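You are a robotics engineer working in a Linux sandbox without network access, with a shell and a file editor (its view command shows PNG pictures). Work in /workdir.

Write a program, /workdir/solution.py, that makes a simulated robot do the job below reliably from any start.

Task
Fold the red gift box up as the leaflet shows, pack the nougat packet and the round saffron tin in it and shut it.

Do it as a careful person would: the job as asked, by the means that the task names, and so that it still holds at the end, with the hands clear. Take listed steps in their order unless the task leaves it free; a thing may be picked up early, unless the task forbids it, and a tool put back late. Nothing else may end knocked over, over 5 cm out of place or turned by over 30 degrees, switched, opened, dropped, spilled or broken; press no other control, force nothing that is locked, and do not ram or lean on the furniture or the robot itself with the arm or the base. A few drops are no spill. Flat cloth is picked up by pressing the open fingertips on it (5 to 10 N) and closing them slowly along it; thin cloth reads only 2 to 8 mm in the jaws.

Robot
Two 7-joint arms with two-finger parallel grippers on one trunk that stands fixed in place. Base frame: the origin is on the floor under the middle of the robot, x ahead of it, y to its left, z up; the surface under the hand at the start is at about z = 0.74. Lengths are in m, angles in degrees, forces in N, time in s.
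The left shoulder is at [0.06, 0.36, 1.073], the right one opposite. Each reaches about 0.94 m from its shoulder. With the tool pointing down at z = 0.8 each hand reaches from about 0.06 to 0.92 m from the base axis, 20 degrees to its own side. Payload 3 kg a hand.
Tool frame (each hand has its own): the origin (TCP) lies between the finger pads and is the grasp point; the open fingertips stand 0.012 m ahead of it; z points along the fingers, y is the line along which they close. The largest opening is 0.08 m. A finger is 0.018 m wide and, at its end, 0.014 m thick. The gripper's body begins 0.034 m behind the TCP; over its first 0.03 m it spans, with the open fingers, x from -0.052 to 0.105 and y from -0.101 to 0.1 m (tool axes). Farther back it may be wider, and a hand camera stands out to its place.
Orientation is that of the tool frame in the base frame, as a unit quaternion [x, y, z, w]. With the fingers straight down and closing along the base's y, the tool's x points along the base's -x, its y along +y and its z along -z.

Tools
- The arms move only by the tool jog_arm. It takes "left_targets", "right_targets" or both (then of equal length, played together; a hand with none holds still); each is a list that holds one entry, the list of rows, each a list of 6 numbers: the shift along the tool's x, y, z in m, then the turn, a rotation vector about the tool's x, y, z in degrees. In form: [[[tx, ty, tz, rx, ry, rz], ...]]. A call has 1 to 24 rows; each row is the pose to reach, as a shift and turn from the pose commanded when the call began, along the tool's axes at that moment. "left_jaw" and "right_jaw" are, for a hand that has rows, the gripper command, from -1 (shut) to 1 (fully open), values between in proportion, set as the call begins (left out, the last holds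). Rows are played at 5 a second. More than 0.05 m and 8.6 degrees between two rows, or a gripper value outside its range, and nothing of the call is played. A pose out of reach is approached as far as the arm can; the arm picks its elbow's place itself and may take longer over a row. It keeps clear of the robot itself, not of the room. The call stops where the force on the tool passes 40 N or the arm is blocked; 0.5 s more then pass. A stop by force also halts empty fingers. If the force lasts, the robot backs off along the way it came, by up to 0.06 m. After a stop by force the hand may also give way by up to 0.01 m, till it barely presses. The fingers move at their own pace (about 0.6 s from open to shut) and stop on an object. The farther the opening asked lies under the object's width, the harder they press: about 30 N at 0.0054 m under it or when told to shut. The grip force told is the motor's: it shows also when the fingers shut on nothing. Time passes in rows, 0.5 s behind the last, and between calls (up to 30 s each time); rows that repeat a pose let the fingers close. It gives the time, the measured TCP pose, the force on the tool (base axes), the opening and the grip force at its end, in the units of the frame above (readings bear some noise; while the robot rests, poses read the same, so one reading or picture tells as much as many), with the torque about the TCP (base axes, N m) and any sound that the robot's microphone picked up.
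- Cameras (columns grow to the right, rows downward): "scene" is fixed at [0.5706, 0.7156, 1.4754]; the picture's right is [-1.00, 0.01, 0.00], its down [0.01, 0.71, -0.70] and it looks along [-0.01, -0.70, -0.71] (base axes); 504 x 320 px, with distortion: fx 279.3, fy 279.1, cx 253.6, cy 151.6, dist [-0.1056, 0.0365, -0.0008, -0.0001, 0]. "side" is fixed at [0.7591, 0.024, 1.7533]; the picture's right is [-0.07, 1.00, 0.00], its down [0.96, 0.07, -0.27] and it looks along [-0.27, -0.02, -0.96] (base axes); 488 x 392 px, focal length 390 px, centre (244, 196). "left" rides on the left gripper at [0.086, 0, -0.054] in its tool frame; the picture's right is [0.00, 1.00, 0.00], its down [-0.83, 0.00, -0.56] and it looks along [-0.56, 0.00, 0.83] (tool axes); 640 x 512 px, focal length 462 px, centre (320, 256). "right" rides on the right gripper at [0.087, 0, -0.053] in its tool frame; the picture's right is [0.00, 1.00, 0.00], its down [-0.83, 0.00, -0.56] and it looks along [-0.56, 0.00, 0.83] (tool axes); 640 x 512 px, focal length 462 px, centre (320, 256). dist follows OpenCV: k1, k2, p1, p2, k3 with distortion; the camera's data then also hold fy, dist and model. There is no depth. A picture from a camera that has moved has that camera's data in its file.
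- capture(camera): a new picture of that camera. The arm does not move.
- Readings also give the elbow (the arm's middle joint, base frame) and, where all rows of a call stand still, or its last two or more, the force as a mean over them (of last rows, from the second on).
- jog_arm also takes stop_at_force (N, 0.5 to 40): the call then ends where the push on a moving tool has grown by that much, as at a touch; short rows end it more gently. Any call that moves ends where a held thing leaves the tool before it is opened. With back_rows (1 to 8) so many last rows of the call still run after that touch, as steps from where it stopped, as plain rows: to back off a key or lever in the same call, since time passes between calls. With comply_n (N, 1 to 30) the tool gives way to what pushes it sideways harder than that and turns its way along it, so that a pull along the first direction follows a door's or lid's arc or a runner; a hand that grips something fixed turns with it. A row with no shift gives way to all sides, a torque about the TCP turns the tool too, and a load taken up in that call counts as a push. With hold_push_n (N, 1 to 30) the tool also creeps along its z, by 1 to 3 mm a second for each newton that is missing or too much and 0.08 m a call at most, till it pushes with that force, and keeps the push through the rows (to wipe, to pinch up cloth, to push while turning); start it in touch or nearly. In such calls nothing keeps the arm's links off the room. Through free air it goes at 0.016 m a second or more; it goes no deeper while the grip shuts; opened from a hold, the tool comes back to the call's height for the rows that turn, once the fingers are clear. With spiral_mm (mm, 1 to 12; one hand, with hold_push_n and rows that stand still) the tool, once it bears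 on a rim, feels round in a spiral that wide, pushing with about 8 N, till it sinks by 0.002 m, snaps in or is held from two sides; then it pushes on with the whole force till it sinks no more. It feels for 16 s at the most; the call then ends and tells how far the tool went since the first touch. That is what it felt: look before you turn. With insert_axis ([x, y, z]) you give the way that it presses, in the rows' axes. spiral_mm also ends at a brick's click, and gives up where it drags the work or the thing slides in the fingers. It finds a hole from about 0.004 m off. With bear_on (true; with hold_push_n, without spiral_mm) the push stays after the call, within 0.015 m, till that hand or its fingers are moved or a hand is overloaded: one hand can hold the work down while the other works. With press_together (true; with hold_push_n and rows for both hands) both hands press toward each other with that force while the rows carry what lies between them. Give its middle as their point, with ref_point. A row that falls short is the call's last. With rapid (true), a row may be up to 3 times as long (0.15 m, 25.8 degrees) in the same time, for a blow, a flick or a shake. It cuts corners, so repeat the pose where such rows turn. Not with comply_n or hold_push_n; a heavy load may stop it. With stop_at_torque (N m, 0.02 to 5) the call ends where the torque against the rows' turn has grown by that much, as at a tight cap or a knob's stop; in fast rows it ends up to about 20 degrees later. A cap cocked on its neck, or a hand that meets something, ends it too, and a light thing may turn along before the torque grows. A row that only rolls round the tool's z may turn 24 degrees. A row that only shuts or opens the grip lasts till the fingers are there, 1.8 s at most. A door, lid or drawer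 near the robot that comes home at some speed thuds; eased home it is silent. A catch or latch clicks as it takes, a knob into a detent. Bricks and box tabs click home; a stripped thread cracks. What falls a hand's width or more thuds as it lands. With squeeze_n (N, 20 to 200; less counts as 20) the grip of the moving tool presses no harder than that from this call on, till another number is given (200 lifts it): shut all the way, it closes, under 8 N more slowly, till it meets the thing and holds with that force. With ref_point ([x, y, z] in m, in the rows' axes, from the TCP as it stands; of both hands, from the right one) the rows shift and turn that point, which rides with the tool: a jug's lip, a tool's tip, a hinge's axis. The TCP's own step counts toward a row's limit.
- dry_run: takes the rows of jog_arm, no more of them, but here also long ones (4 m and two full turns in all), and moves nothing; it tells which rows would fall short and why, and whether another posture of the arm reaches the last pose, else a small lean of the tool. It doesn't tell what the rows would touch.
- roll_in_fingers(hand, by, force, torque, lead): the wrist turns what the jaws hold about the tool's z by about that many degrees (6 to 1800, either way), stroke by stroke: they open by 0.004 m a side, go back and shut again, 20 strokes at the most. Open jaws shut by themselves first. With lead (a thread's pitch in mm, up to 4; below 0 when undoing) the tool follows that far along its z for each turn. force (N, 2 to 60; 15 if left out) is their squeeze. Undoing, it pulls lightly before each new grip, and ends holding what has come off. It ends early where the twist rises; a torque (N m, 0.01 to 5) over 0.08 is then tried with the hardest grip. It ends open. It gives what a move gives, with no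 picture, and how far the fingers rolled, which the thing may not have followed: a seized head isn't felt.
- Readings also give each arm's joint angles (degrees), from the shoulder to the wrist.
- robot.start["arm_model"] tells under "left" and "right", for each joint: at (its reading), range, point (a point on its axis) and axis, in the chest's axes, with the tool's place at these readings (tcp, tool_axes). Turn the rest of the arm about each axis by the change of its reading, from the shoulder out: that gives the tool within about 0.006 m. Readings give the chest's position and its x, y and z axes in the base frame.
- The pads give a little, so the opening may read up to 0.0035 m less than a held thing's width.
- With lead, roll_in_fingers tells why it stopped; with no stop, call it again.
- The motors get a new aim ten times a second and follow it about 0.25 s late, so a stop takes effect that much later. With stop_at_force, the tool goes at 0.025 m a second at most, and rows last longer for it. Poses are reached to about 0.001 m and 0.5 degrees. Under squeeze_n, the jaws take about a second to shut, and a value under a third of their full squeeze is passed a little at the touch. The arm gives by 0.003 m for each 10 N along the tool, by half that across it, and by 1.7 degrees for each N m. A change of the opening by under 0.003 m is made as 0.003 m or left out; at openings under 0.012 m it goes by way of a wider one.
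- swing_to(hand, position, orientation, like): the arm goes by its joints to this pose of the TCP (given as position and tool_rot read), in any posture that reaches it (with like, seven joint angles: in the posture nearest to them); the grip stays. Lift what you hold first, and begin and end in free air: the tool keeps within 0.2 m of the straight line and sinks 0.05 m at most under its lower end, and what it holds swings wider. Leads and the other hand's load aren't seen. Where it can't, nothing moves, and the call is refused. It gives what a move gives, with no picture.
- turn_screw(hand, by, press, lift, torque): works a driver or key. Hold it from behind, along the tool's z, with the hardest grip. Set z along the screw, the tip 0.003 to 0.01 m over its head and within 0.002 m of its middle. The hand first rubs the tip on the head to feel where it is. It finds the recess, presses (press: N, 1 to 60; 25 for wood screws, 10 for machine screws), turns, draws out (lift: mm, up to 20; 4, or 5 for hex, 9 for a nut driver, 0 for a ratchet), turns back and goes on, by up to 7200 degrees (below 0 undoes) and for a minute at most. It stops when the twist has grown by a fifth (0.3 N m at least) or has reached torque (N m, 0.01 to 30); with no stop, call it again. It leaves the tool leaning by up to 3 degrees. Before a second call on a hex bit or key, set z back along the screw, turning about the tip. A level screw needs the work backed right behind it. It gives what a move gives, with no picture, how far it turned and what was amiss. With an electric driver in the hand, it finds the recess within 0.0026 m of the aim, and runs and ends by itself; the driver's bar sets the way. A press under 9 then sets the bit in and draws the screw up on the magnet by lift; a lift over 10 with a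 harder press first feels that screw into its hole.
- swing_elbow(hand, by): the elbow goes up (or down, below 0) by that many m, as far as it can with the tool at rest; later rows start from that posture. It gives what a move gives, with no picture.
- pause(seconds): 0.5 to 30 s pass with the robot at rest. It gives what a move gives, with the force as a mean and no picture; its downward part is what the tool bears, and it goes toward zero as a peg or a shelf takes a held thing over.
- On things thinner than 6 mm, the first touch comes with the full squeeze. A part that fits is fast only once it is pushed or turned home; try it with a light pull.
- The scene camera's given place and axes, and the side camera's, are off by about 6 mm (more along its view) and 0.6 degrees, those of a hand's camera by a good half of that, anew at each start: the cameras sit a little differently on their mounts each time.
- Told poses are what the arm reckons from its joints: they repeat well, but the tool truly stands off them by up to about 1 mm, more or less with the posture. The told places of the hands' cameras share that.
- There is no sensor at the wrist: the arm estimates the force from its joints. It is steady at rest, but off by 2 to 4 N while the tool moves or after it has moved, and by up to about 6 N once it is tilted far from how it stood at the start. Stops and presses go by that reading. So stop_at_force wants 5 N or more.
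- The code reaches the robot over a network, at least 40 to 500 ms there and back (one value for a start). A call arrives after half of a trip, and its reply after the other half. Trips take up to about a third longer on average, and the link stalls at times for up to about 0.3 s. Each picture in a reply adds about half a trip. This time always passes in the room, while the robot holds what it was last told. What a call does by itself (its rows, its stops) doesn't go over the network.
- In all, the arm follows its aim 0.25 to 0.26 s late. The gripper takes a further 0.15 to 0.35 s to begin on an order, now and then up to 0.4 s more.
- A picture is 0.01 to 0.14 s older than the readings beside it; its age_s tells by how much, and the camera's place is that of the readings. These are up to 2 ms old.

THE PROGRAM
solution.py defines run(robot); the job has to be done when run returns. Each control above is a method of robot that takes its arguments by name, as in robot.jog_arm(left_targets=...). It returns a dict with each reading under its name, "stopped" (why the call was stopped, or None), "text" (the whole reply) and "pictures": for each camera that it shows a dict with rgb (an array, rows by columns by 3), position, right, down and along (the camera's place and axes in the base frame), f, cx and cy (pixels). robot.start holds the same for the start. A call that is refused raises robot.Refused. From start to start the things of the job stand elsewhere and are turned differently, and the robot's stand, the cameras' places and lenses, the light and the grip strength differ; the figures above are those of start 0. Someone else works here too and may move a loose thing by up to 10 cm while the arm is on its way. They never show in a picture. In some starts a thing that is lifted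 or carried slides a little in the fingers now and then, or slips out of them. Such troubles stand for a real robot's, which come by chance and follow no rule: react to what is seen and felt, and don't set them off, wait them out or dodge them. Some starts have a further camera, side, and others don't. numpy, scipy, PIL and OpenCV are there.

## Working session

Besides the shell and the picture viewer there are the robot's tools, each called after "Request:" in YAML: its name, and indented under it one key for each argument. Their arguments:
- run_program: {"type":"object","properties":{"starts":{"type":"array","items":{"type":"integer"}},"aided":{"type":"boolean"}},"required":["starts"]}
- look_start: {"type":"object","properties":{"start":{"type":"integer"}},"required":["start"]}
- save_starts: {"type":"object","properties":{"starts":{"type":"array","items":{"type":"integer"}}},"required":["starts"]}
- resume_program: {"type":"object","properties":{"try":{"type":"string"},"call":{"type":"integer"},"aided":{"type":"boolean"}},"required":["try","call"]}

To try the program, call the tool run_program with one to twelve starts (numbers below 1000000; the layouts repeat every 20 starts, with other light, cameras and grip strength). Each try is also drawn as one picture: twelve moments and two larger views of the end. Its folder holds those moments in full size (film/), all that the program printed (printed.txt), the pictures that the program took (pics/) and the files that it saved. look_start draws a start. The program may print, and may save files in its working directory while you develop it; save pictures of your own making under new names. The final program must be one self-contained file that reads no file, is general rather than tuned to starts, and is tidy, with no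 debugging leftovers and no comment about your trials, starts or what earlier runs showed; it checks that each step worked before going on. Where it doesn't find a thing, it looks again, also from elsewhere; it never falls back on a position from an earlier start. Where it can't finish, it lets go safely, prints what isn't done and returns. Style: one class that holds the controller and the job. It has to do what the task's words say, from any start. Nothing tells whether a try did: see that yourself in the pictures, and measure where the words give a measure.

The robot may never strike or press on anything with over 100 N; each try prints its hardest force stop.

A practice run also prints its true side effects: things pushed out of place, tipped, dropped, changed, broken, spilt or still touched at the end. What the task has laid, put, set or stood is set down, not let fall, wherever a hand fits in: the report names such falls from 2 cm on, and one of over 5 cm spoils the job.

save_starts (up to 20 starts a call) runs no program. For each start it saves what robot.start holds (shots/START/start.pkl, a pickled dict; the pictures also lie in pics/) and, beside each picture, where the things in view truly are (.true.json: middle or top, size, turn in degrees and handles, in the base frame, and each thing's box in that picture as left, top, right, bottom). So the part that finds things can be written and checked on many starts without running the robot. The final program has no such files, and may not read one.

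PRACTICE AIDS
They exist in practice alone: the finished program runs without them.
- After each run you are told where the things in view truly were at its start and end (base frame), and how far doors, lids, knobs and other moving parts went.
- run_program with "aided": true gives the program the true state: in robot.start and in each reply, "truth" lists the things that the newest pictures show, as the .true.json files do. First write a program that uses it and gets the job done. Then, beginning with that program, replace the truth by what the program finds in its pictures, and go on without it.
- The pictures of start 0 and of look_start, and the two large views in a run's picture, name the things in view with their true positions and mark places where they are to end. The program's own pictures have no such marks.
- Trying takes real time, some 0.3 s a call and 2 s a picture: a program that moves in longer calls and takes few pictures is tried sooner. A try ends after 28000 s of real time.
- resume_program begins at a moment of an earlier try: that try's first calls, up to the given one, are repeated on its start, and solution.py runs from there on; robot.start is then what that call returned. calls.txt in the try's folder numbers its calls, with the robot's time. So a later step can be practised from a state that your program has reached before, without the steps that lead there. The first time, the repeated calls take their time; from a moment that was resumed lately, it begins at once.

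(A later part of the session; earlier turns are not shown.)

```bash
cd /workdir; cat job.py | sed -n 1,470p
```

```text
"""Folds the red gift box, packs the nougat packet and the saffron tin in it and shuts it.

Lengths are in mm, angles in degrees, heights above the table. The box frame has its origin under
the middle of the box's base, x toward the right side wall and y toward the lid. A side of the box
and the hand that works there share one name, LEFT or RIGHT, which is also the sign of its x.
A place is (x, y, yaw) in the base frame, a pose is (position, rotation matrix) in the base frame.
"""
import re
from collections import namedtuple
from contextlib import suppress
from functools import partial

import cv2
import numpy as np
from scipy.ndimage import binary_opening, map_coordinates
from scipy.optimize import least_squares
from scipy.spatial.transform import Rotation

LEFT, RIGHT = -1, 1
NAME = {LEFT: "left", RIGHT: "right"}
TABLE = np.array([0, 0, 740])
DOWN = (0, 0, -1)
SHOULDER = {LEFT: (60, 360), RIGHT: (60, -360)}

TIP = 12            # fingertips ahead of the TCP
THICK = 14          # a fingertip along the closing line
HALF_FINGER = 10.5  # half a fingertip across it

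# Places where both arms reach the box well, and a posture for each arm to start folding from.
FOR_LONG_WALLS = (450, 238, -38)
FOR_EARS = (555, 275, -85)
FOR_RIGHT_WALL = (500, 315, -78)
FOR_PACKING = (490, 210, -90)
POSTURE = {LEFT: (93, -63, -85, 136, -65, 76, 90), RIGHT: (28, 25, 20, 110, -15, 46, -85)}

# The gift board lies to the right of this y. The leaflet is looked for on this grid of the table.
RIGHT_LIMIT = 70
AHEAD, ACROSS = np.arange(600, 801, 5), np.arange(40, 600, 5)
# The outermost points of an upright hand, and of the hands at work on the long walls and the ears.
AROUND_HAND = np.array([(108, 0, 50), (-108, 0, 50), (0, 108, 46), (0, -108, 46)])
AROUND_LONG_WALLS = ((286, 22, 8), (15, 406, 54))
AROUND_EARS = ((286, 22, 8), (215, 162, 50), (180, 162, 50), (-180, 162, 50))

# The flat blank: right half of its outline, anticlockwise from the front wall's notch.
CARD = 2
HALF_OUTLINE = ((0, -106.5), (11, -118), (84.5, -118), (111, -115), (135.5, -101), (135.5, -58), (149.5, -57),
                (149.5, -54), (213.8, -51.5), (213.8, 51.5), (149.5, 54), (149.5, 57), (135.5, 58),
                (135.5, 101), (111, 115), (84.5, 116.5), (80.5, 120), (91.5, 123.5), (103.5, 131), (115, 142.5),
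                (132, 167), (132, 204.5), (78.5, 224), (73.8, 231), (73.8, 264.5), (67.5, 279.5), (53, 285))
OUTLINE = np.array(HALF_OUTLINE + tuple((-x, y) for x, y in HALF_OUTLINE[:0:-1]))
# A strip along the foot of the finished box, at its front and right.
FOOT = np.array([(-87, -57), (87, -57), (87, 57), (67, 57), (67, -37), (-87, -37)])
# Pairs of inner corners of the blank, as spots for the left and the right fingertips.
CAGES = (((-146.5, 72), (146.5, -72)), ((-85, 242), (146.5, -73)), ((-146.5, -72), (146.5, 72)),
         ((-146.5, -73), (85, 242)), ((-126, 129), (126, 129)))
CAGES += tuple(cage[::-1] for cage in CAGES)


class Trouble(Exception):
    """A step did not go as it should."""


class Stopped(Trouble):
    """A hand has met something that stopped it."""


class Slipped(Trouble):
    """What was carried has left the fingers."""


def cos_sin(angle):
    return np.cos(np.radians(angle)), np.sin(np.radians(angle))


def turned(axis, angle):
    return Rotation.from_rotvec(np.multiply(axis, angle), degrees=True).as_matrix()


def about_x(angle):
    return turned((1, 0, 0), angle)


def about_y(angle):
    return turned((0, 1, 0), angle)


def about_z(angle):
    return turned((0, 0, 1), angle)


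def wrapped(angle):
    return (angle + 180) % 360 - 180


def fingers_down(camera, lean=0, roll=0):
    """Hand with its camera toward an azimuth, its body leaning toward the camera's side."""
    return about_z(camera) @ np.diag([1.0, -1, -1]) @ about_y(-lean) @ about_x(roll)


def mirrored(side, camera, lean=0):
    """fingers_down as given for the right side, or its mirror image on the left."""
    return fingers_down(camera if side == RIGHT else 180 - camera, lean)


def to_base(place, points):
    return np.asarray(points, float) @ about_z(place[2]).T + (place[0], place[1], 0)


def to_frame(place, points):
    return (np.asarray(points, float) - (place[0], place[1], 0)) @ about_z(place[2])


def at_height(points, z):
    points = np.asarray(points, float)
    return np.concatenate([points, np.full(points.shape[:-1] + (1,), float(z))], axis=-1)


def grid(xs, ys, zs):
    """Points at all combinations of these coordinates, each a number or a sequence."""
    return np.stack(np.meshgrid(xs, ys, zs, indexing="ij"), axis=-1).astype(float)


def edge_samples(polygon):
    """Rows (x, y, normal x, normal y) along the sides of an anticlockwise polygon."""
    samples = []
    for a, b in zip(polygon, np.roll(polygon, -1, axis=0)):
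        length = np.linalg.norm(b - a)
        along = (b - a) / length
        samples += [(*(a + s * along), along[1], -along[0]) for s in np.arange(7, length - 6, 4)]
    return np.array(samples)


# Edges that stand out against the mat: of the blank but for its white tabs, of its side panels
# alone, and of the foot of the finished box at its front and right.
BLANK_EDGES = np.array([e for e in edge_samples(OUTLINE) if abs(e[0]) < 213 or abs(e[1]) < 16])
PANEL_EDGES = BLANK_EDGES[np.abs(BLANK_EDGES[:, 0]) > 150]
FOOT_EDGES = np.array([e for e in edge_samples(FOOT) if e[2] > e[3]])


def nougat_print(along, across):
    """1 on the green strips of the packet's top, -1 on the white label between them."""
    return (np.abs(along) < 42) * ((np.abs(np.abs(across) - 21.7) < 2.8) * 1 - (np.abs(across) < 18))


def tin_print(along, across):
    """-1 on the gold ring of the tin's lid, 1 on the red on both sides of it."""
    off = np.abs(np.hypot(along, across) - 21.1)
    return (np.abs(off - 2.1) < 0.6) * 1 - (off < 0.6)


# A gift is known by the print on its top. The hand takes it off_middle toward the front wall and
# lets it go over its slot in the box, as low as the gripper's body can get between the walls.
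Gift = namedtuple("Gift", "name width height tint pattern contrast yaws off_middle slot roll tips_z")
NOUGAT = Gift("nougat packet", 50, 20, "greenness", nougat_print, 0.14, range(90, 270, 3), 10, (-31, 5), 6, 16)
TIN = Gift("saffron tin", 51, 18, "redness", tin_print, 0.18, (180,), 0, (29, -3), -3, 25.5)
BOARD = 9


class GiftBoxJob:
    """The controller of both arms and the job that they do."""

    def __init__(self, robot):
        self.robot = robot
        self.reading = robot.start
        self.aim = {hand: self.measured(hand) for hand in NAME}
        self.mount_error = {}
        self.box = None
        self.leaflet = None
        self.clicks = 0

    # ---- Moving ----

    def measured(self, hand):
        position = np.array(self.reading[NAME[hand] + "_position"]) * 1000 - TABLE
        return position, Rotation.from_quat(self.reading[NAME[hand] + "_tool_rot"]).as_matrix()

    def force(self, hand):
        """Force on a hand along the box's axes."""
        return np.array(self.reading[NAME[hand] + "_force"]) @ about_z(self.box[2])

    def opening(self, hand):
        return self.reading[NAME[hand] + "_grip_width"] * 1000

    def pose(self, point, rotation, tool_point=(0, 0, TIP), frame=None):
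        """Pose that puts a point of the tool at a point of the box frame, or of another frame."""
        frame = self.box if frame is None else frame
        position = np.array(point, float) - rotation @ np.array(tool_point, float)
        return to_base(frame, position), about_z(frame[2]) @ rotation

    def touching(self, point, rotation, toward):
        """Pose that puts the edge of the shut fingertips that leads along toward at a point."""
        lead = np.clip(6 * rotation.T @ toward, -1, 1)
        return self.pose(point, rotation, (HALF_FINGER * lead[0], THICK * lead[1], TIP))

    def shifted(self, hand, shift):
        """The hand's present aim, shifted along the box's axes."""
        position, rotation = self.aim[hand]
        return position + about_z(self.box[2]) @ shift, rotation

    def rows_through(self, ways, step, turn):
        """Cuts each hand's way into as many rows as the longest needs."""
        rows = {hand: [] for hand in ways}
        starts = {hand: self.aim[hand] for hand in ways}
        for goals in zip(*ways.values()):
            goals = dict(zip(ways, goals))
            shifts = {h: goals[h][0] - starts[h][0] for h in ways}
            spins = {h: Rotation.from_matrix(starts[h][1].T @ goals[h][1]).as_rotvec(degrees=True)
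                     for h in ways}
            size = max(max(np.linalg.norm(shifts[h]) / step, np.linalg.norm(spins[h]) / turn)
                       for h in ways)
            count = max(1, int(np.ceil(size - 1e-6)))
            for share in np.arange(1, count + 1) / count:
                for h in ways:
                    rows[h].append((starts[h][0] + share * shifts[h],
                                    starts[h][1] @ turned(spins[h], share)))
            starts = goals
        return rows

    def move(self, ways, step=40, turn=8, jaw=None, carrying=False, **options):
        """Takes hands through their poses; step and turn are the most that one row may cover."""
        rows = self.rows_through(ways, step, turn)
        while any(rows.values()):
            call = dict(options)
            for hand, poses in rows.items():
                position, rotation = self.aim[hand]
                call[NAME[hand] + "_targets"] = [[
                    ((p - position) @ rotation / 1000).tolist()
                    + Rotation.from_matrix(rotation.T @ r).as_rotvec(degrees=True).tolist()
                    for p, r in poses[:24]]]
                if jaw is not None:
                    call[NAME[hand] + "_jaw"] = float(np.clip(jaw / 40 - 1, -1, 1))
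            self.reading = self.robot.jog_arm(**call)
            self.clicks += self.reading["text"].count("click")
            stop = self.reading["stopped"]
            if not stop:
                self.aim.update({hand: poses[:24][-1] for hand, poses in rows.items()})
                rows = {hand: poses[24:] for hand, poses in rows.items()}
                if "out of reach" in self.reading["text"]:
                    raise Trouble("a pose is out of reach")
                continue
            meant, self.aim = self.aim, {hand: self.measured(hand) for hand in NAME}
            for idle in NAME.keys() - rows.keys():
                if np.linalg.norm(meant[idle][0] - self.aim[idle][0]) > 1.5:
                    self.go(idle, meant[idle], step=1.5)
            if "left the tool" not in stop:
                raise Stopped(stop)
            if carrying:
                raise Slipped(stop)
            # Card that slides between the jaws ends a call too: go on from the row after.
            row = re.search(r"row (\d+)", stop)
            played = int(row.group(1)) if row else 1
            rest = {hand: poses[played:] for hand, poses in rows.items()}
            rows = self.rows_through(rest, step, turn)

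    def go(self, hand, *poses, **options):
        self.move({hand: poses}, **options)

    def set_jaw(self, hand, jaw, rows=3, **options):
        self.go(hand, *[self.aim[hand]] * rows, jaw=jaw, **options)

    def wait(self, seconds):
        self.reading = self.robot.pause(seconds=seconds)

    def swing(self, hand, pose, posture=None):
        """Goes to a pose by the joints, which also makes it the pose that later rows start from."""
        self.reading = self.robot.swing_to(
            hand=NAME[hand], position=((pose[0] + TABLE) / 1000).tolist(),
            orientation=Rotation.from_matrix(pose[1]).as_quat().tolist(),
            like=list(posture or self.reading[NAME[hand] + "_joint angles"]))
        self.aim[hand] = pose
        if self.reading["stopped"]:
            self.aim = {h: self.measured(h) for h in NAME}
            raise Stopped(self.reading["stopped"])

    def set_elbow(self, hand):
        """Brings the elbow to the height at which the wrist has room for the folds."""
        rise = (1.21 if hand == LEFT else 1.25) - self.reading[NAME[hand] + "_elbow"][2]
        if abs(rise) > 0.015:
            self.reading = self.robot.swing_elbow(hand=NAME[hand], by=float(rise))

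    def press(self, hand, pose_at, newtons):
        """Lowers a hand from just above a surface till it bears on it with about that force."""
        free, depth = self.force(hand)[2], 4
        for _ in range(5):
            self.go(hand, pose_at(-depth), step=1.5)
            missing = newtons - (self.force(hand)[2] - free)
            if missing < 2.5:
                return
            depth += min(6, missing / 2.3)
        raise Trouble("nothing to press on")

    def feel_mat(self, hand, pose):
        """Touches the mat from just above a pose on it; returns how far above that pose it is free."""
        with suppress(Stopped):
            self.go(hand, (pose[0] - (0, 0, 1.5), pose[1]), step=1.2)
        return self.measured(hand)[0][2] - pose[0][2] + 0.3

    def rise(self, hand, z, **options):
        """Takes a hand straight up to at least this height."""
        position, rotation = self.aim[hand]
        self.go(hand, (at_height(position[:2], max(z, position[2])), rotation), step=25, **options)

    def insist(self, hand, act, worked, complaint):
        """Has a hand do something till the check after it says that it has worked."""
        for _ in range(3):
            try:
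                act()
            except Stopped:
                self.rise(hand, 120)
            if worked():
                return
        raise Trouble(complaint)

    # ---- Seeing ----

    @staticmethod
    def as_view(camera, picture):
        """A picture with its camera's data, and where it shows red card and green mat."""
        rgb = cv2.GaussianBlur(picture["rgb"].astype(np.float32), (0, 0), 0.8) + 8
        red, green, blue = np.log(rgb).transpose(2, 0, 1)
        mat = (red - green < -0.03) & (green - (red + blue) / 2 > 0.07)
        return dict(picture, camera=camera, smooth=rgb, card=red - green > 0.42, mat=mat,
                    redness=red - green, greenness=np.maximum(green - np.maximum(red, blue), 0),
                    position=np.array(picture["position"]) * 1000 - TABLE,
                    axes=np.array([picture["right"], picture["down"], picture["along"]]).T)

    def look(self, *cameras):
        """Views of the given hands or fixed cameras, taken once the arms have come to rest."""
        self.wait(0.7)
        views = []
        for camera in cameras:
            name = NAME.get(camera, camera)
            picture = self.robot.capture(camera=name)["pictures"][name]
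            views.append(self.as_view(name, picture))
        return views

    def optics(self, view, errors=None):
        """The camera's place and axes, put right by what is known of its mount's error."""
        error = (self.mount_error if errors is None else errors).get(view["camera"], np.zeros(6))
        return view["position"] + view["axes"] @ error[:3], view["axes"] @ turned(error[3:], 1)

    def project(self, view, points):
        """Pixels of points in the base frame; far outside the picture where out of view."""
        position, axes = self.optics(view)
        x, y, depth = np.moveaxis((points - position) @ axes, -1, 0)
        x, y = x / np.maximum(depth, 1e-3), y / np.maximum(depth, 1e-3)
        r2 = np.minimum(x * x + y * y, 2)
        k1, k2 = view.get("dist", (0, 0))[:2]
        scale = 1 + k1 * r2 + k2 * r2 * r2
        return np.stack([view["cx"] + view["f"] * x * scale,
                         view["cy"] + view.get("fy", view["f"]) * y * scale], axis=-1)

    def on_plane(self, view, pixels, z, errors=None):
        """Points at height z that a hand's camera shows at these pixels."""
        position, axes = self.optics(view, errors)
        rays = at_height((pixels - (view["cx"], view["cy"])) / view["f"], 1) @ axes.T
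        return position + rays * (z - position[2]) / rays[..., 2:]

    def sample(self, view, image, points, outside=0.0):
        column, row = np.moveaxis(self.project(view, points) - 0.5, -1, 0)
        return map_coordinates(image.astype(np.float32), [row, column], order=1, cval=outside)

    def search(self, views, outline, border, yaws):
        """How well card fills an outline on the table with mat along its border, and where best."""
        def cells(points, yaw):
            return (to_base((reach, reach, yaw), at_height(points, 0))[:, :2] / cell).round().astype(np.int32)

        cell, reach = 5, 320
        xs, ys = np.arange(0, 1100, cell), np.arange(-600, 900, cell)
        table = at_height(np.stack(np.meshgrid(xs, ys), axis=-1), CARD)
        evidence = np.clip(sum(self.sample(v, v["card"] * 1.0 - v["mat"], table) for v in views), -1, 1)
        best = (-np.inf, None)
        for yaw in yaws:
            shape = np.zeros((2 * reach // cell + 1,) * 2, np.float32)
            cv2.polylines(shape, [cells(border, yaw)], False, -1, 9)
            cv2.fillPoly(shape, [cells(outline, yaw)], 1)
            score = cv2.matchTemplate(evidence, shape, cv2.TM_CCORR) / np.abs(shape).sum()
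            row, column = np.unravel_index(score.argmax(), score.shape)
            if score.max() > best[0]:
                best = (score.max(), (xs[column] + reach, ys[row] + reach, yaw))
        return best

    def find_edges(self, view, points, normals, z, reach):
        """Pixels where card gives way to mat, within reach of the expected edge points."""
        offsets = np.linspace(-reach, reach, 33)
        lines = to_base(self.box, at_height(points[:, None] + normals[:, None] * offsets[:, None], z))
        card, mat = (self.sample(view, view[kind], lines) for kind in ("card", "mat"))
        pixels = np.linalg.norm(np.diff(self.project(view, lines[:, [0, -1]]), axis=1)[:, 0], axis=1)
        unclear = (1 - card - mat).mean(axis=1)
        clear = (card[:, :3].min(axis=1) > 0.9) & (mat[:, -3:].min(axis=1) > 0.9) \
            & (unclear * pixels < 4 + pixels / reach)
        redness = self.sample(view, view["smooth"][..., 0] - view["smooth"][..., 1], lines[clear])
        inner, outer = redness[:, :3].mean(axis=1), redness[:, -3:].mean(axis=1)
        share = (redness > (inner + outer)[:, None] / 2).mean(axis=1)
        edges = points[clear] + normals[clear] * (2 * share[:, None] - 1) * reach
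        return clear, self.project(view, to_base(self.box, at_height(edges, z)))

    def fit_box(self, views, edges, z=CARD, reaches=(14, 7, 4), calibrate=False):
        """Moves the box's place onto the edges in view; returns how many edge points agree.

        With calibrate, the views of one camera from several sides also give its mount's error.
        """
        points, normals = edges[:, :2], edges[:, 2:]
        cameras = sorted({view["camera"] for view in views}) if calibrate else []
        spread = np.tile([2.5, 2.5, 2.5, 0.3, 0.3, 0.3], len(cameras))
        before = np.array(self.box, float)

        def errors_of(unknowns):
            return dict(self.mount_error, **dict(zip(cameras, unknowns[3:].reshape(-1, 6))))

        def misfit(unknowns, found):
            gaps = [((to_frame(unknowns[:3], self.on_plane(view, pixels, z, errors_of(unknowns)))
                      [:, :2] - points[clear]) * normals[clear]).sum(axis=1)
                    for view, (clear, pixels) in zip(views, found)]
            return np.concatenate([(unknowns[:3] - before) / 20, unknowns[3:] / spread] + gaps)

        unknowns = np.concatenate([before] + [self.mount_error.get(c, np.zeros(6)) for c in cameras])
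        for reach in reaches:
            found = [self.find_edges(view, points, normals, z, reach) for view in views]
            fit = least_squares(misfit, unknowns, args=(found,), loss="soft_l1", f_scale=1.0)
            unknowns = fit.x
            self.box, self.mount_error = tuple(unknowns[:3]), errors_of(unknowns)
        return int((np.abs(fit.fun[len(unknowns):]) < (1.5 if self.mount_error else 4)).sum())

    def refit(self, edges=PANEL_EDGES, hands=(LEFT, RIGHT), z=CARD):
        """Corrects the box's place by what the hands see, if that is enough; returns their views."""
        before, views = self.box, self.look(*hands)
        if self.fit_box(views, edges, z, reaches=(12, 6, 3)) < 15:
            self.box = before
        return dict(zip(hands, views))

    def shows(self, view, points):
        """How much of card, and of mat, a picture shows at each of these points of the box frame."""
        return [self.sample(view, view[kind], to_base(self.box, points)) for kind in ("card", "mat")]

    def bare(self, hand, points):
        """Whether a hand sees the mat, not card, at these points of the box frame."""
        card, mat = self.shows(*self.look(hand), points)
        return mat.mean() > 2 * card.mean()

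    def spot(self, view, gift, middle, reach, floors):
        """Contrast and place of a gift's print near a point, as it lies at one of these heights."""
        cell = 0.7
        steps = np.arange(-reach - 50, reach + 50, cell)
        plane = np.stack(np.meshgrid(middle[0] + steps, middle[1] + steps), axis=-1)
        patch = at_height(np.stack(np.meshgrid(*[np.arange(-70, 71) * cell] * 2), axis=-1), 0)
        best = (-np.inf, None)
        for floor in floors:
            tint = self.sample(view, view[gift.tint], at_height(plane, floor + gift.height))
            for yaw in gift.yaws:
                along, across, _ = np.moveaxis(patch @ about_z(yaw), -1, 0)
                pattern = gift.pattern(along, across)
                weights = pattern / np.where(pattern > 0, (pattern > 0).sum(), (pattern < 0).sum())
                contrast = cv2.matchTemplate(tint, weights.astype(np.float32), cv2.TM_CCORR)
                row, column = np.unravel_index(contrast.argmax(), contrast.shape)
                if contrast.max() > best[0]:
                    best = (contrast.max(), (*plane[row + 70, column + 70], yaw))
        return best

    # ---- Bringing the flat blank to where both arms reach it ----

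    def hover(self, goals):
        """Takes upright hands to poses in free air, turning each the way its wrist allows."""
        def azimuth(rotation):
            return (np.degrees(np.arctan2(rotation[1, 0], rotation[0, 0])) - 45) % 360 + 45

        self.move({hand: [((self.aim[hand][0] + position) / 2,
                           fingers_down((azimuth(self.aim[hand][1]) + azimuth(rotation)) / 2)),
                          (position, rotation)]
                   for hand, (position, rotation) in goals.items()}, jaw=0)
```

```bash
cd /workdir; cat job.py | sed -n 470,860p
```

```text
                   for hand, (position, rotation) in goals.items()}, jaw=0)

    def locate_blank(self):
        """Finds the flat blank, looking again from above where the first pictures are not enough."""
        for ahead, apart in ((None, None), (480, 220), (400, 380), (600, 300)):
            if ahead:
                self.hover({hand: (np.array([ahead, 60 - hand * apart, 340.0]),
                                   fingers_down(180 + 45 * hand)) for hand in NAME})
            views = self.look(LEFT, RIGHT, "scene")
            match, self.box = self.search(views, OUTLINE, [*OUTLINE, OUTLINE[0]], range(-180, 180, 3))
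            if match > 0.45 and self.fit_box(views[:2], BLANK_EDGES) > 40:
                return
        raise Trouble("the flat box is not to be seen")

    def locate_leaflet(self):
        """Notes for each y of ACROSS the x at which something other than the blank covers the mat."""
        self.hover({hand: (np.array([500, 280 - hand * 140, 340.0]), fingers_down(180)) for hand in NAME})
        table = grid(AHEAD, ACROSS, 0)[:, :, 0]
        mat = sum(self.sample(view, view["mat"], table) for view in self.look(LEFT, RIGHT))
        covered = (mat < 0.5).astype(np.uint8)
        blank = (to_base(self.box, at_height(OUTLINE, 0)) - table[0, 0])[:, 1::-1] / 5
        cv2.fillPoly(covered, [blank.round().astype(np.int32)], 0)
        covered = binary_opening(covered, np.ones((4, 4)))
        foot = np.where(covered.any(axis=0), AHEAD[covered.argmax(axis=0)] - 12, AHEAD[-1])
        self.leaflet = (foot + np.abs(ACROSS - ACROSS[:, None])).min(axis=1)

    def room(self, place, points):
        """How far in front of the leaflet's sloping face these points of a frame are, at the least."""
        x, y, z = to_base(place, points).T
        return (np.interp(y, ACROSS, self.leaflet) + 0.7 * z - x).min()

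    def clear_of_leaflet(self, place, points):
        return place[0] - np.clip(15 - self.room(place, points), 0, 40), place[1], place[2]

    def confirm_blank(self):
        known = np.array(self.box)
        if self.fit_box(self.look(LEFT, RIGHT), BLANK_EDGES) < 20 or np.abs(self.box - known).max() > 8:
            raise Trouble("the flat box is no longer where it was")

    def route(self):
        """Places that lead the blank to FOR_LONG_WALLS, clear of the leaflet and the board."""
        def excess(place):
            return np.array([max(0, 25 - self.room(place, corners)),
                             min(0, to_base(place, corners)[:, 1].min() - RIGHT_LIMIT), 0])

        start, corners = np.array(self.box), at_height(OUTLINE, 0)
        way = self.clear_of_leaflet(FOR_LONG_WALLS, AROUND_LONG_WALLS) - start
        way[2] = wrapped(way[2])
        count = int(max(np.hypot(*way[:2]) / 8, abs(way[2]) / 3)) + 1
        places = []
        for share in np.linspace(0, 1, count + 1):
            place = start + share * way
            allowed = np.abs(excess(start)) * max(0, 1 - 1.5 * share)
            places.append(place - excess(place) + np.clip(excess(place), -allowed, allowed))
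        return places

    def strain(self, cage, place):
        """By how many mm the hands at a cage would be outside easy reach or too near the leaflet."""
        spots = at_height(cage, 0)
        left, right = to_base(place, spots)[:, :2]
        slant = np.degrees(np.arctan2(abs(left[0] - right[0]), left[1] - right[1]))
        reach = np.linalg.norm(left - SHOULDER[LEFT]), np.linalg.norm(right - SHOULDER[RIGHT])
        room = min(self.room(place, spot + AROUND_HAND) for spot in spots)
        return max(360 - min(reach), max(reach) - 770, 350 - min(left[0], right[0]), 3 * (slant - 50),
                   8 * (15 - room))

    def plan_drag(self):
        """The cage that takes the blank farthest along its route, and that part of the route."""
        places = self.route()
        strains = np.array([[self.strain(cage, place) for place in places] for cage in CAGES])
        limit = max(0, strains.min(axis=0).max() + 10)
        lengths = np.cumprod(strains <= limit, axis=1).sum(axis=1)
        best = max(range(len(CAGES)), key=lambda i: (lengths[i], -strains[i, :lengths[i] or 1].max()))
        return CAGES[best], places[:lengths[best]]

    def drag_blank(self):
        """Sets a fingertip into two opposite corners of the blank and slides it between them."""
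        cage, places = self.plan_drag()
        middle_yaw = places[len(places) // 2][2]
        turns = {hand: fingers_down(0 if abs(wrapped(middle_yaw - 235 - 25 * hand)) < 90 else 180)
                 for hand in NAME}
        low = dict.fromkeys(NAME, 0.0)

        def spots(*stations):
            ways = {hand: [] for hand in NAME}
            for hand, spot, other in zip(NAME, np.array(cage), np.array(cage[::-1])):
                for gap, z, frame in stations:
                    point = at_height(spot + gap * np.sign(spot - other), z + low[hand])
                    ways[hand].append(self.pose(point, turns[hand], frame=frame))
            return ways

        self.hover({hand: way[0] for hand, way in spots((8, 140, None)).items()})
        with suppress(Trouble):
            for height in (40, 6):
                self.confirm_blank()
                self.move(spots((8, height, None)), step=20)
            for first in range(0, len(places), 9):
                for hand, (pose,) in spots((1 if first else 8, 0, None)).items():
                    low[hand] += self.feel_mat(hand, pose)
                self.move(spots((1 if first else 8, 0, None)))
                self.move(spots(*[(1, 0, place) for place in places[first:first + 9]]), step=4.5, turn=5)
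                self.box = tuple(places[first:first + 9][-1])
        self.move({hand: [self.shifted(hand, (0, 0, z)) for z in (5, 160)] for hand in NAME}, jaw=0)

    def survey_blank(self):
        """Looks at the blank from three sides with each hand, for its place and the cameras'."""
        x, y = np.clip(self.box[:2], (420, 0), (570, 300))
        views = []
        for swivel in (-60, 0, 60):
            self.hover({LEFT: (np.array([x + 10, y + 135, 180]), fingers_down(160 + swivel)),
                        RIGHT: (np.array([x + 10, y - 135, 180]), fingers_down(260 - swivel))})
            views += self.look(LEFT, RIGHT)
        return self.fit_box(views, BLANK_EDGES, reaches=(14, 10, 7, 4), calibrate=True) > 300

    def fetch_blank(self):
        for attempt in range(10):
            self.mount_error = {}
            self.locate_blank()
            self.locate_leaflet()
            if self.survey_blank():
                off = self.box - self.route()[-1]
                if np.hypot(*off[:2]) < 15 + 2 * attempt and abs(off[2]) < 5 + attempt / 2:
                    return
                self.drag_blank()
        raise Trouble("the flat box does not come to where both hands reach it")

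    def pin_blank(self):
        """Takes up the posture for folding, with the left hand holding the base down."""
        self.swing(LEFT, self.pose((0, 60, 200), fingers_down(90, 20)), POSTURE[LEFT])
        self.swing(RIGHT, self.pose((27, -140, 200), fingers_down(0)), POSTURE[RIGHT])
        self.hold_base()
        self.go(RIGHT, self.pose((27, -138, 150), fingers_down(0)), jaw=0)
        self.confirm_blank()

    # ---- Holding and sliding the box ----

    def hold_base(self):
        """The left hand presses on the base, out of the front wall's way."""
        rotation = fingers_down(90, 24)

        def over(z):
            return self.touching((0, 46, z), rotation, DOWN)

        self.go(LEFT, self.pose((0, 45, 110), rotation), over(8), jaw=60)
        self.press(LEFT, over, 21)

    def hold_panel(self, hand):
        """A hand presses on the flat side panel of its side."""
        rotation = mirrored(hand, 0, 22)

        def over(z):
            return self.touching((hand * 178, 0, z), rotation, DOWN)

        self.go(hand, self.pose((hand * 190, -10, 110), rotation), over(8), jaw=76)
        self.press(hand, over, 22)

    def hold_rim(self, hand):
        """A hand presses on the top of its side wall, leaning out of the wing's way."""
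        rotation = mirrored(hand, 0, 55)

        def over(z):
            return self.touching((hand * x, -30, 63.5 + z), rotation, DOWN)

        self.go(hand, self.pose((hand * 140, -30, 130), rotation), jaw=30)
        for x in (83, 86, 80):
            self.go(hand, over(10))
            self.press(hand, over, 18)
            if self.measured(hand)[0][2] > over(-3.5)[0][2]:
                return
        raise Trouble("the hand finds no hold on a side wall")

    def stop_pressing(self, hand):
        self.go(hand, *[self.shifted(hand, (hand * x, 0, z))
                        for x, z in ((0, 11), (0, 11), (25, 18), (30, 115))])

    def at_front_wall(self, hand, y=-57, z=50, x=45, frame=None):
        return self.pose((hand * x, y, z), mirrored(hand, 0, 22), (0, 0, 0), frame)

    def holds_card(self, hand):
        return 0.9 < self.opening(hand) < 4.5

    def pinch_front(self, hand):
        """A hand takes the front wall between its fingers, which also sets that wall upright."""
        self.go(hand, self.at_front_wall(hand, -70, 130, 170), self.at_front_wall(hand, -66, 100),
                self.at_front_wall(hand, -64, 50), jaw=40)
        self.go(hand, *[self.at_front_wall(hand)] * 2, jaw=16, step=3)
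        self.set_jaw(hand, 8, rows=2)
        self.set_jaw(hand, 0, squeeze_n=30)
        self.go(hand, self.at_front_wall(hand, z=48), step=1)
        if not self.holds_card(hand):
            raise Trouble("the front wall is not between the fingers")

    def release_front(self, hand):
        self.go(hand, *[self.at_front_wall(hand)] * 4, self.at_front_wall(hand, -60, 100),
                self.at_front_wall(hand, -70, 130, 170), jaw=28)

    def slide(self, goal, grip):
        """The left hand, posed by grip in each frame, slides the box; the right keeps beside it."""
        start = np.array(self.box)
        places = [start + share * (goal - start) for share in np.linspace(0, 1, 9)[1:]]
        beside, rotation = to_frame(start, self.aim[RIGHT][0]), about_z(-start[2]) @ self.aim[RIGHT][1]
        self.move({LEFT: [grip(place) for place in places],
                   RIGHT: [self.pose(beside, rotation, (0, 0, 0), place) for place in places]},
                  step=10, turn=4)
        self.box = goal

    def slide_by_front(self, goal):
        self.slide(goal, lambda place: self.at_front_wall(LEFT, frame=place))
        self.go(LEFT, self.at_front_wall(LEFT, z=48))

    # ---- Front and back wall, ears ----

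    def feel_edge(self, hand, finger, outward, expected):
        """Slides a fingertip over the mat to a flap's edge; returns its distance and the mat's z."""
        self.go(hand, finger(expected + 12, 5))
        low = self.feel_mat(hand, finger(expected + 12, 0))
        self.go(hand, finger(expected + 12, low), finger(expected + 7, low), step=2)
        free = self.force(hand) @ outward
        for distance in np.arange(expected + 6, expected - 8, -1):
            self.go(hand, finger(distance, low))
            push = self.force(hand) @ outward - free
            if push > 4.5:
                return distance + push / 3, low
        return expected, low

    def lift_edge(self, hand, rotation, hinge, outward, length, top=90, lean=0):
        """Raises a flat flap by its free edge, with the back of a finger.

        A first push on the edge bends the crease a little; the second gets well under the edge.
        """
        hinge, outward = at_height(hinge, 0), at_height(outward, 0)
        axis = np.cross((0, 0, 1), outward)
        back = -np.sign(rotation[:, 1] @ outward)

        def finger(distance, z, up=0, tilt=0):
            return self.pose(hinge + distance * outward + (0, 0, z), turned(axis, tilt - 1.5) @ rotation,
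                             (0, back * (THICK + 0.26 * up), TIP - up))

        def bitten(angle):
            c, s = cos_sin(angle)
            return finger((radius + np.interp(angle, (25, 50), (0, 1.5))) * c, 1.5 + radius * s, 6,
                          np.interp(angle, (25, 65), (0, lean)))

        for overlap in (3.5, 5, 2.5, 6.5, 4):
            felt, low = self.feel_edge(hand, finger, outward, length)
            hinge += (felt - length) * outward
            radius = length - overlap
            arc = [cos_sin(angle) for angle in (0, 2, 5, 9, 14, 20, 26, 32) + (38,) * 13]
            with suppress(Stopped):
                self.go(hand, finger(radius + 0.5, low),
                        *[finger(radius * c, low + radius * s) for c, s in arc])
                self.go(hand, finger(length + 6, low + radius * 0.55), finger(length + 8, low + 4),
                        finger(length + 7, low + 0.5), step=8)
                radius = length - 2.5
                self.go(hand, finger(length + 2, low + 0.5),
                        bitten(np.degrees(np.arcsin((low + 5) / radius))), step=2)
                self.go(hand, *[bitten(a) for a in (9, 13, 19, 26, 33, *range(40, top + 1, 10))], step=12)
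                beneath = grid(range(30, 49, 6), range(-36, 37, 12), 0) @ np.array([outward, axis, DOWN])
                if self.bare(hand, hinge * np.abs(outward) + beneath):
                    return
            self.go(hand, finger(length + 12, 65))
        raise Trouble("a flap does not come up from the table")

    def fold_front_wall(self):
        """Raises the front wall and creases it far over, so that it springs back to upright."""
        def pushing(angle, radius=44, swivel=1, rise=0):
            c, s = cos_sin(angle)
            rotation = about_x(15) @ fingers_down(-90 * swivel)
            return self.touching((27, -57 - radius * c, 1 + radius * s + rise), rotation, (0, 1, 0))

        self.lift_edge(RIGHT, fingers_down(0), (27, -56), (0, -1), 60, top=70, lean=12)
        self.go(RIGHT, *[pushing(68, 49, share) for share in np.linspace(0, 1, 10)],
                *[pushing(angle) for angle in range(80, 151, 10)])
        self.wait(9)
        self.go(RIGHT, *[pushing(angle) for angle in (130, 110, 90)], pushing(70, 50),
                pushing(60, 70), pushing(60, 70, rise=50))

    def raise_back_wall(self):
        """Takes the tuck flap and leads the lid over the box, which draws the back wall up."""
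        rotation = fingers_down(180)

        def tips(y, z):
            return self.pose((-15, y, z), rotation)

        def leading(wall, lid):
            (c1, s1), (c2, s2) = cos_sin(wall), cos_sin(wall + lid)
            taut = np.interp(wall, (0, 40), (110, 112.5))
            return self.pose((-15, 56 + 62 * c1 + taut * c2, 1 + 62 * s1 + taut * s2),
                             about_x(np.clip(wall - 120, 0, 20)) @ rotation, (0, 0, TIP + 26))

        def take_tuck():
            self.go(LEFT, tips(303, 100), jaw=0)
            self.refit(BLANK_EDGES[BLANK_EDGES[:, 1] > -55])
            self.lift_edge(LEFT, rotation, (-15, 228), (0, 1), 53)
            self.go(LEFT, tips(275, 40), tips(298, 30), tips(298, 62), step=12)
            self.go(LEFT, tips(262, 62), tips(262, 28), tips(250, 28), tips(238, 30), tips(226, 30),
                    jaw=34, step=10)
            self.set_jaw(LEFT, 0, rows=4, squeeze_n=20)

        self.go(LEFT, self.pose((0, 50, 60), fingers_down(90, 20)), tips(303, 100), jaw=0)
        self.set_elbow(LEFT)
        self.hold_panel(RIGHT)
        self.insist(LEFT, take_tuck, partial(self.holds_card, LEFT), "the tuck flap is not between the fingers")
        self.go(LEFT, *[leading(0, lid) for lid in (5, 15, 25)],
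                *[leading(wall, 20) for wall in (*range(10, 131, 10), *[135] * 8, *range(130, 69, -10))],
                step=25)
        self.go(LEFT, *[self.aim[LEFT]] * 3, self.shifted(LEFT, (0, 0, 65)), jaw=40)

    def crease_back_wall(self):
        """Pushes the back wall far over from behind, so that it springs back to upright."""
        def pushing(angle, gap=0, rise=0):
            c, s = cos_sin(angle)
            rotation = fingers_down(90, np.interp(angle, (80, 125), (38, 15)))
            return self.touching((10, 57 + 54 * c + gap, 1 + 54 * s + rise), rotation, (0, -1, 0))

        self.go(LEFT, self.pose((0, 190, 260), fingers_down(135, 10)), pushing(75, 100, 120),
                pushing(75, 60), pushing(75, 15), jaw=30)
        self.go(LEFT, *[pushing(angle) for angle in (*range(80, 141, 10), 151)], step=10)
        self.wait(9)
        self.go(LEFT, *[pushing(angle) for angle in range(140, 79, -10)], pushing(75, 60),
                pushing(75, 100, 120), self.pose((0, 190, 270), fingers_down(135, 10)))
        if not self.bare(LEFT, grid(range(-40, 41, 10), range(110, 171, 10), 0)):
            raise Trouble("the back wall does not stay up")
        self.go(LEFT, self.pose((-30, -70, 270), fingers_down(180)))

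    def turn_for_ears(self):
        """The left hand slides the box by its front wall to where the ears are within reach."""
        def tips(y, z, frame=None):
            return self.pose((-30, y, z), fingers_down(180), frame=frame)

        self.set_elbow(LEFT)
        self.go(LEFT, tips(-64, 90), tips(-62, 40), jaw=40)
        self.go(LEFT, tips(-57, 40), step=3)
        self.set_jaw(LEFT, 0, rows=4, squeeze_n=20)
        if not self.holds_card(LEFT):
            raise Trouble("the front wall is not between the fingers")
        self.stop_pressing(RIGHT)
        self.slide(self.clear_of_leaflet(FOR_EARS, AROUND_EARS), lambda place: tips(-57, 40.5, place))
        self.hold_panel(RIGHT)
        self.go(LEFT, *[tips(-57, 40)] * 3, tips(-77, 42), tips(-95, 42), tips(-85, 50),
                tips(-80, 100), jaw=40)

    def fold_front_ear(self, hand):
        def pushing(angle, gap=0, rise=0):
            slant = np.interp(angle, (55, 105), (1, 0))
            z = np.interp(angle, (0, 30, 60), (17, 18, 22)) + rise
            radius, off = np.interp(angle, (90, 135), (39, 41)), 1 + gap
            c, s = cos_sin(angle)
            return self.pose((hand * (83.5 + radius * c + off * s), -60 + radius * s - off * c, z),
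                             fingers_down(-90, 9 * slant, -15 * slant * hand),
                             (-HALF_FINGER * np.clip((90 - angle) / 15, -1, 1), hand * THICK, TIP))

        self.set_elbow(hand)
        self.go(hand, pushing(0, 32, 80), jaw=0)
        self.refit()
        self.go(hand, pushing(0, 32), pushing(0, 14))
        self.go(hand, *[pushing(angle) for angle in range(0, 166, 15)], step=10)
        self.wait(4)
        self.go(hand, *[pushing(angle) for angle in (150, 135, 120, *range(110, 69, -5))],
                pushing(70, 5, 80), step=15)

    def fold_back_ear(self, hand):
        """The inner face of the rear finger hooks the ear from behind, below the lid's wing."""
        def hooking(angle, out=0, gap=0, rise=0):
            c, s = cos_sin(angle)
            radius, off = np.interp(angle, (0, 30, 90, 110), (45, 42, 42, 38)) + out, 1 + gap
            rotation = mirrored(hand, -min(angle, 90), np.interp(angle, (10, 30, 70), (38, 28, 12)))
            return self.pose((hand * (83.5 + radius * c + off * s), 59.5 - radius * s + off * c,
                              np.interp(angle, (10, 30), (32, 28)) + rise), rotation,
                             (-9 * np.clip((angle - 90) / 20, 0, 1), -hand * 25, TIP))

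        self.set_elbow(hand)
        self.go(hand, self.pose((hand * 190, -50, 95), mirrored(hand, 0, 15)), hooking(0, 45, 26, 40),
                hooking(0, 35, 26), hooking(0, 0, 26), hooking(0, 0, 12), jaw=50)
        self.go(hand, *[hooking(angle) for angle in (*range(0, 151, 15), 160)], step=10)
        self.wait(5)
        self.go(hand, *[hooking(angle) for angle in (140, 120, 110, *range(100, 69, -5))],
                hooking(70, 3, 5, 72), step=12)

    def ear_stands(self, hand, end):
        """Whether an ear's pale cut edge runs along the side of the base, from its front or back end."""
        self.go(hand, self.pose((hand * 150, -70, 110), fingers_down(-90)), jaw=0)
        across = grid(hand * np.arange(66, 94, 0.5), end * np.arange(32, 47, 2), 55)
        card, mat = self.shows(self.refit()[hand], across)
        return (1 - card - mat).max(axis=0).mean() > 0.6

    def fold_ears(self, hand):
        """One hand folds both ears of its side while the other presses on its panel."""
        for fold, end in ((self.fold_front_ear, -1), (self.fold_back_ear, 1)):
            self.insist(hand, partial(fold, hand), partial(self.ear_stands, hand, end),
                        "an ear does not stay folded in")
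```

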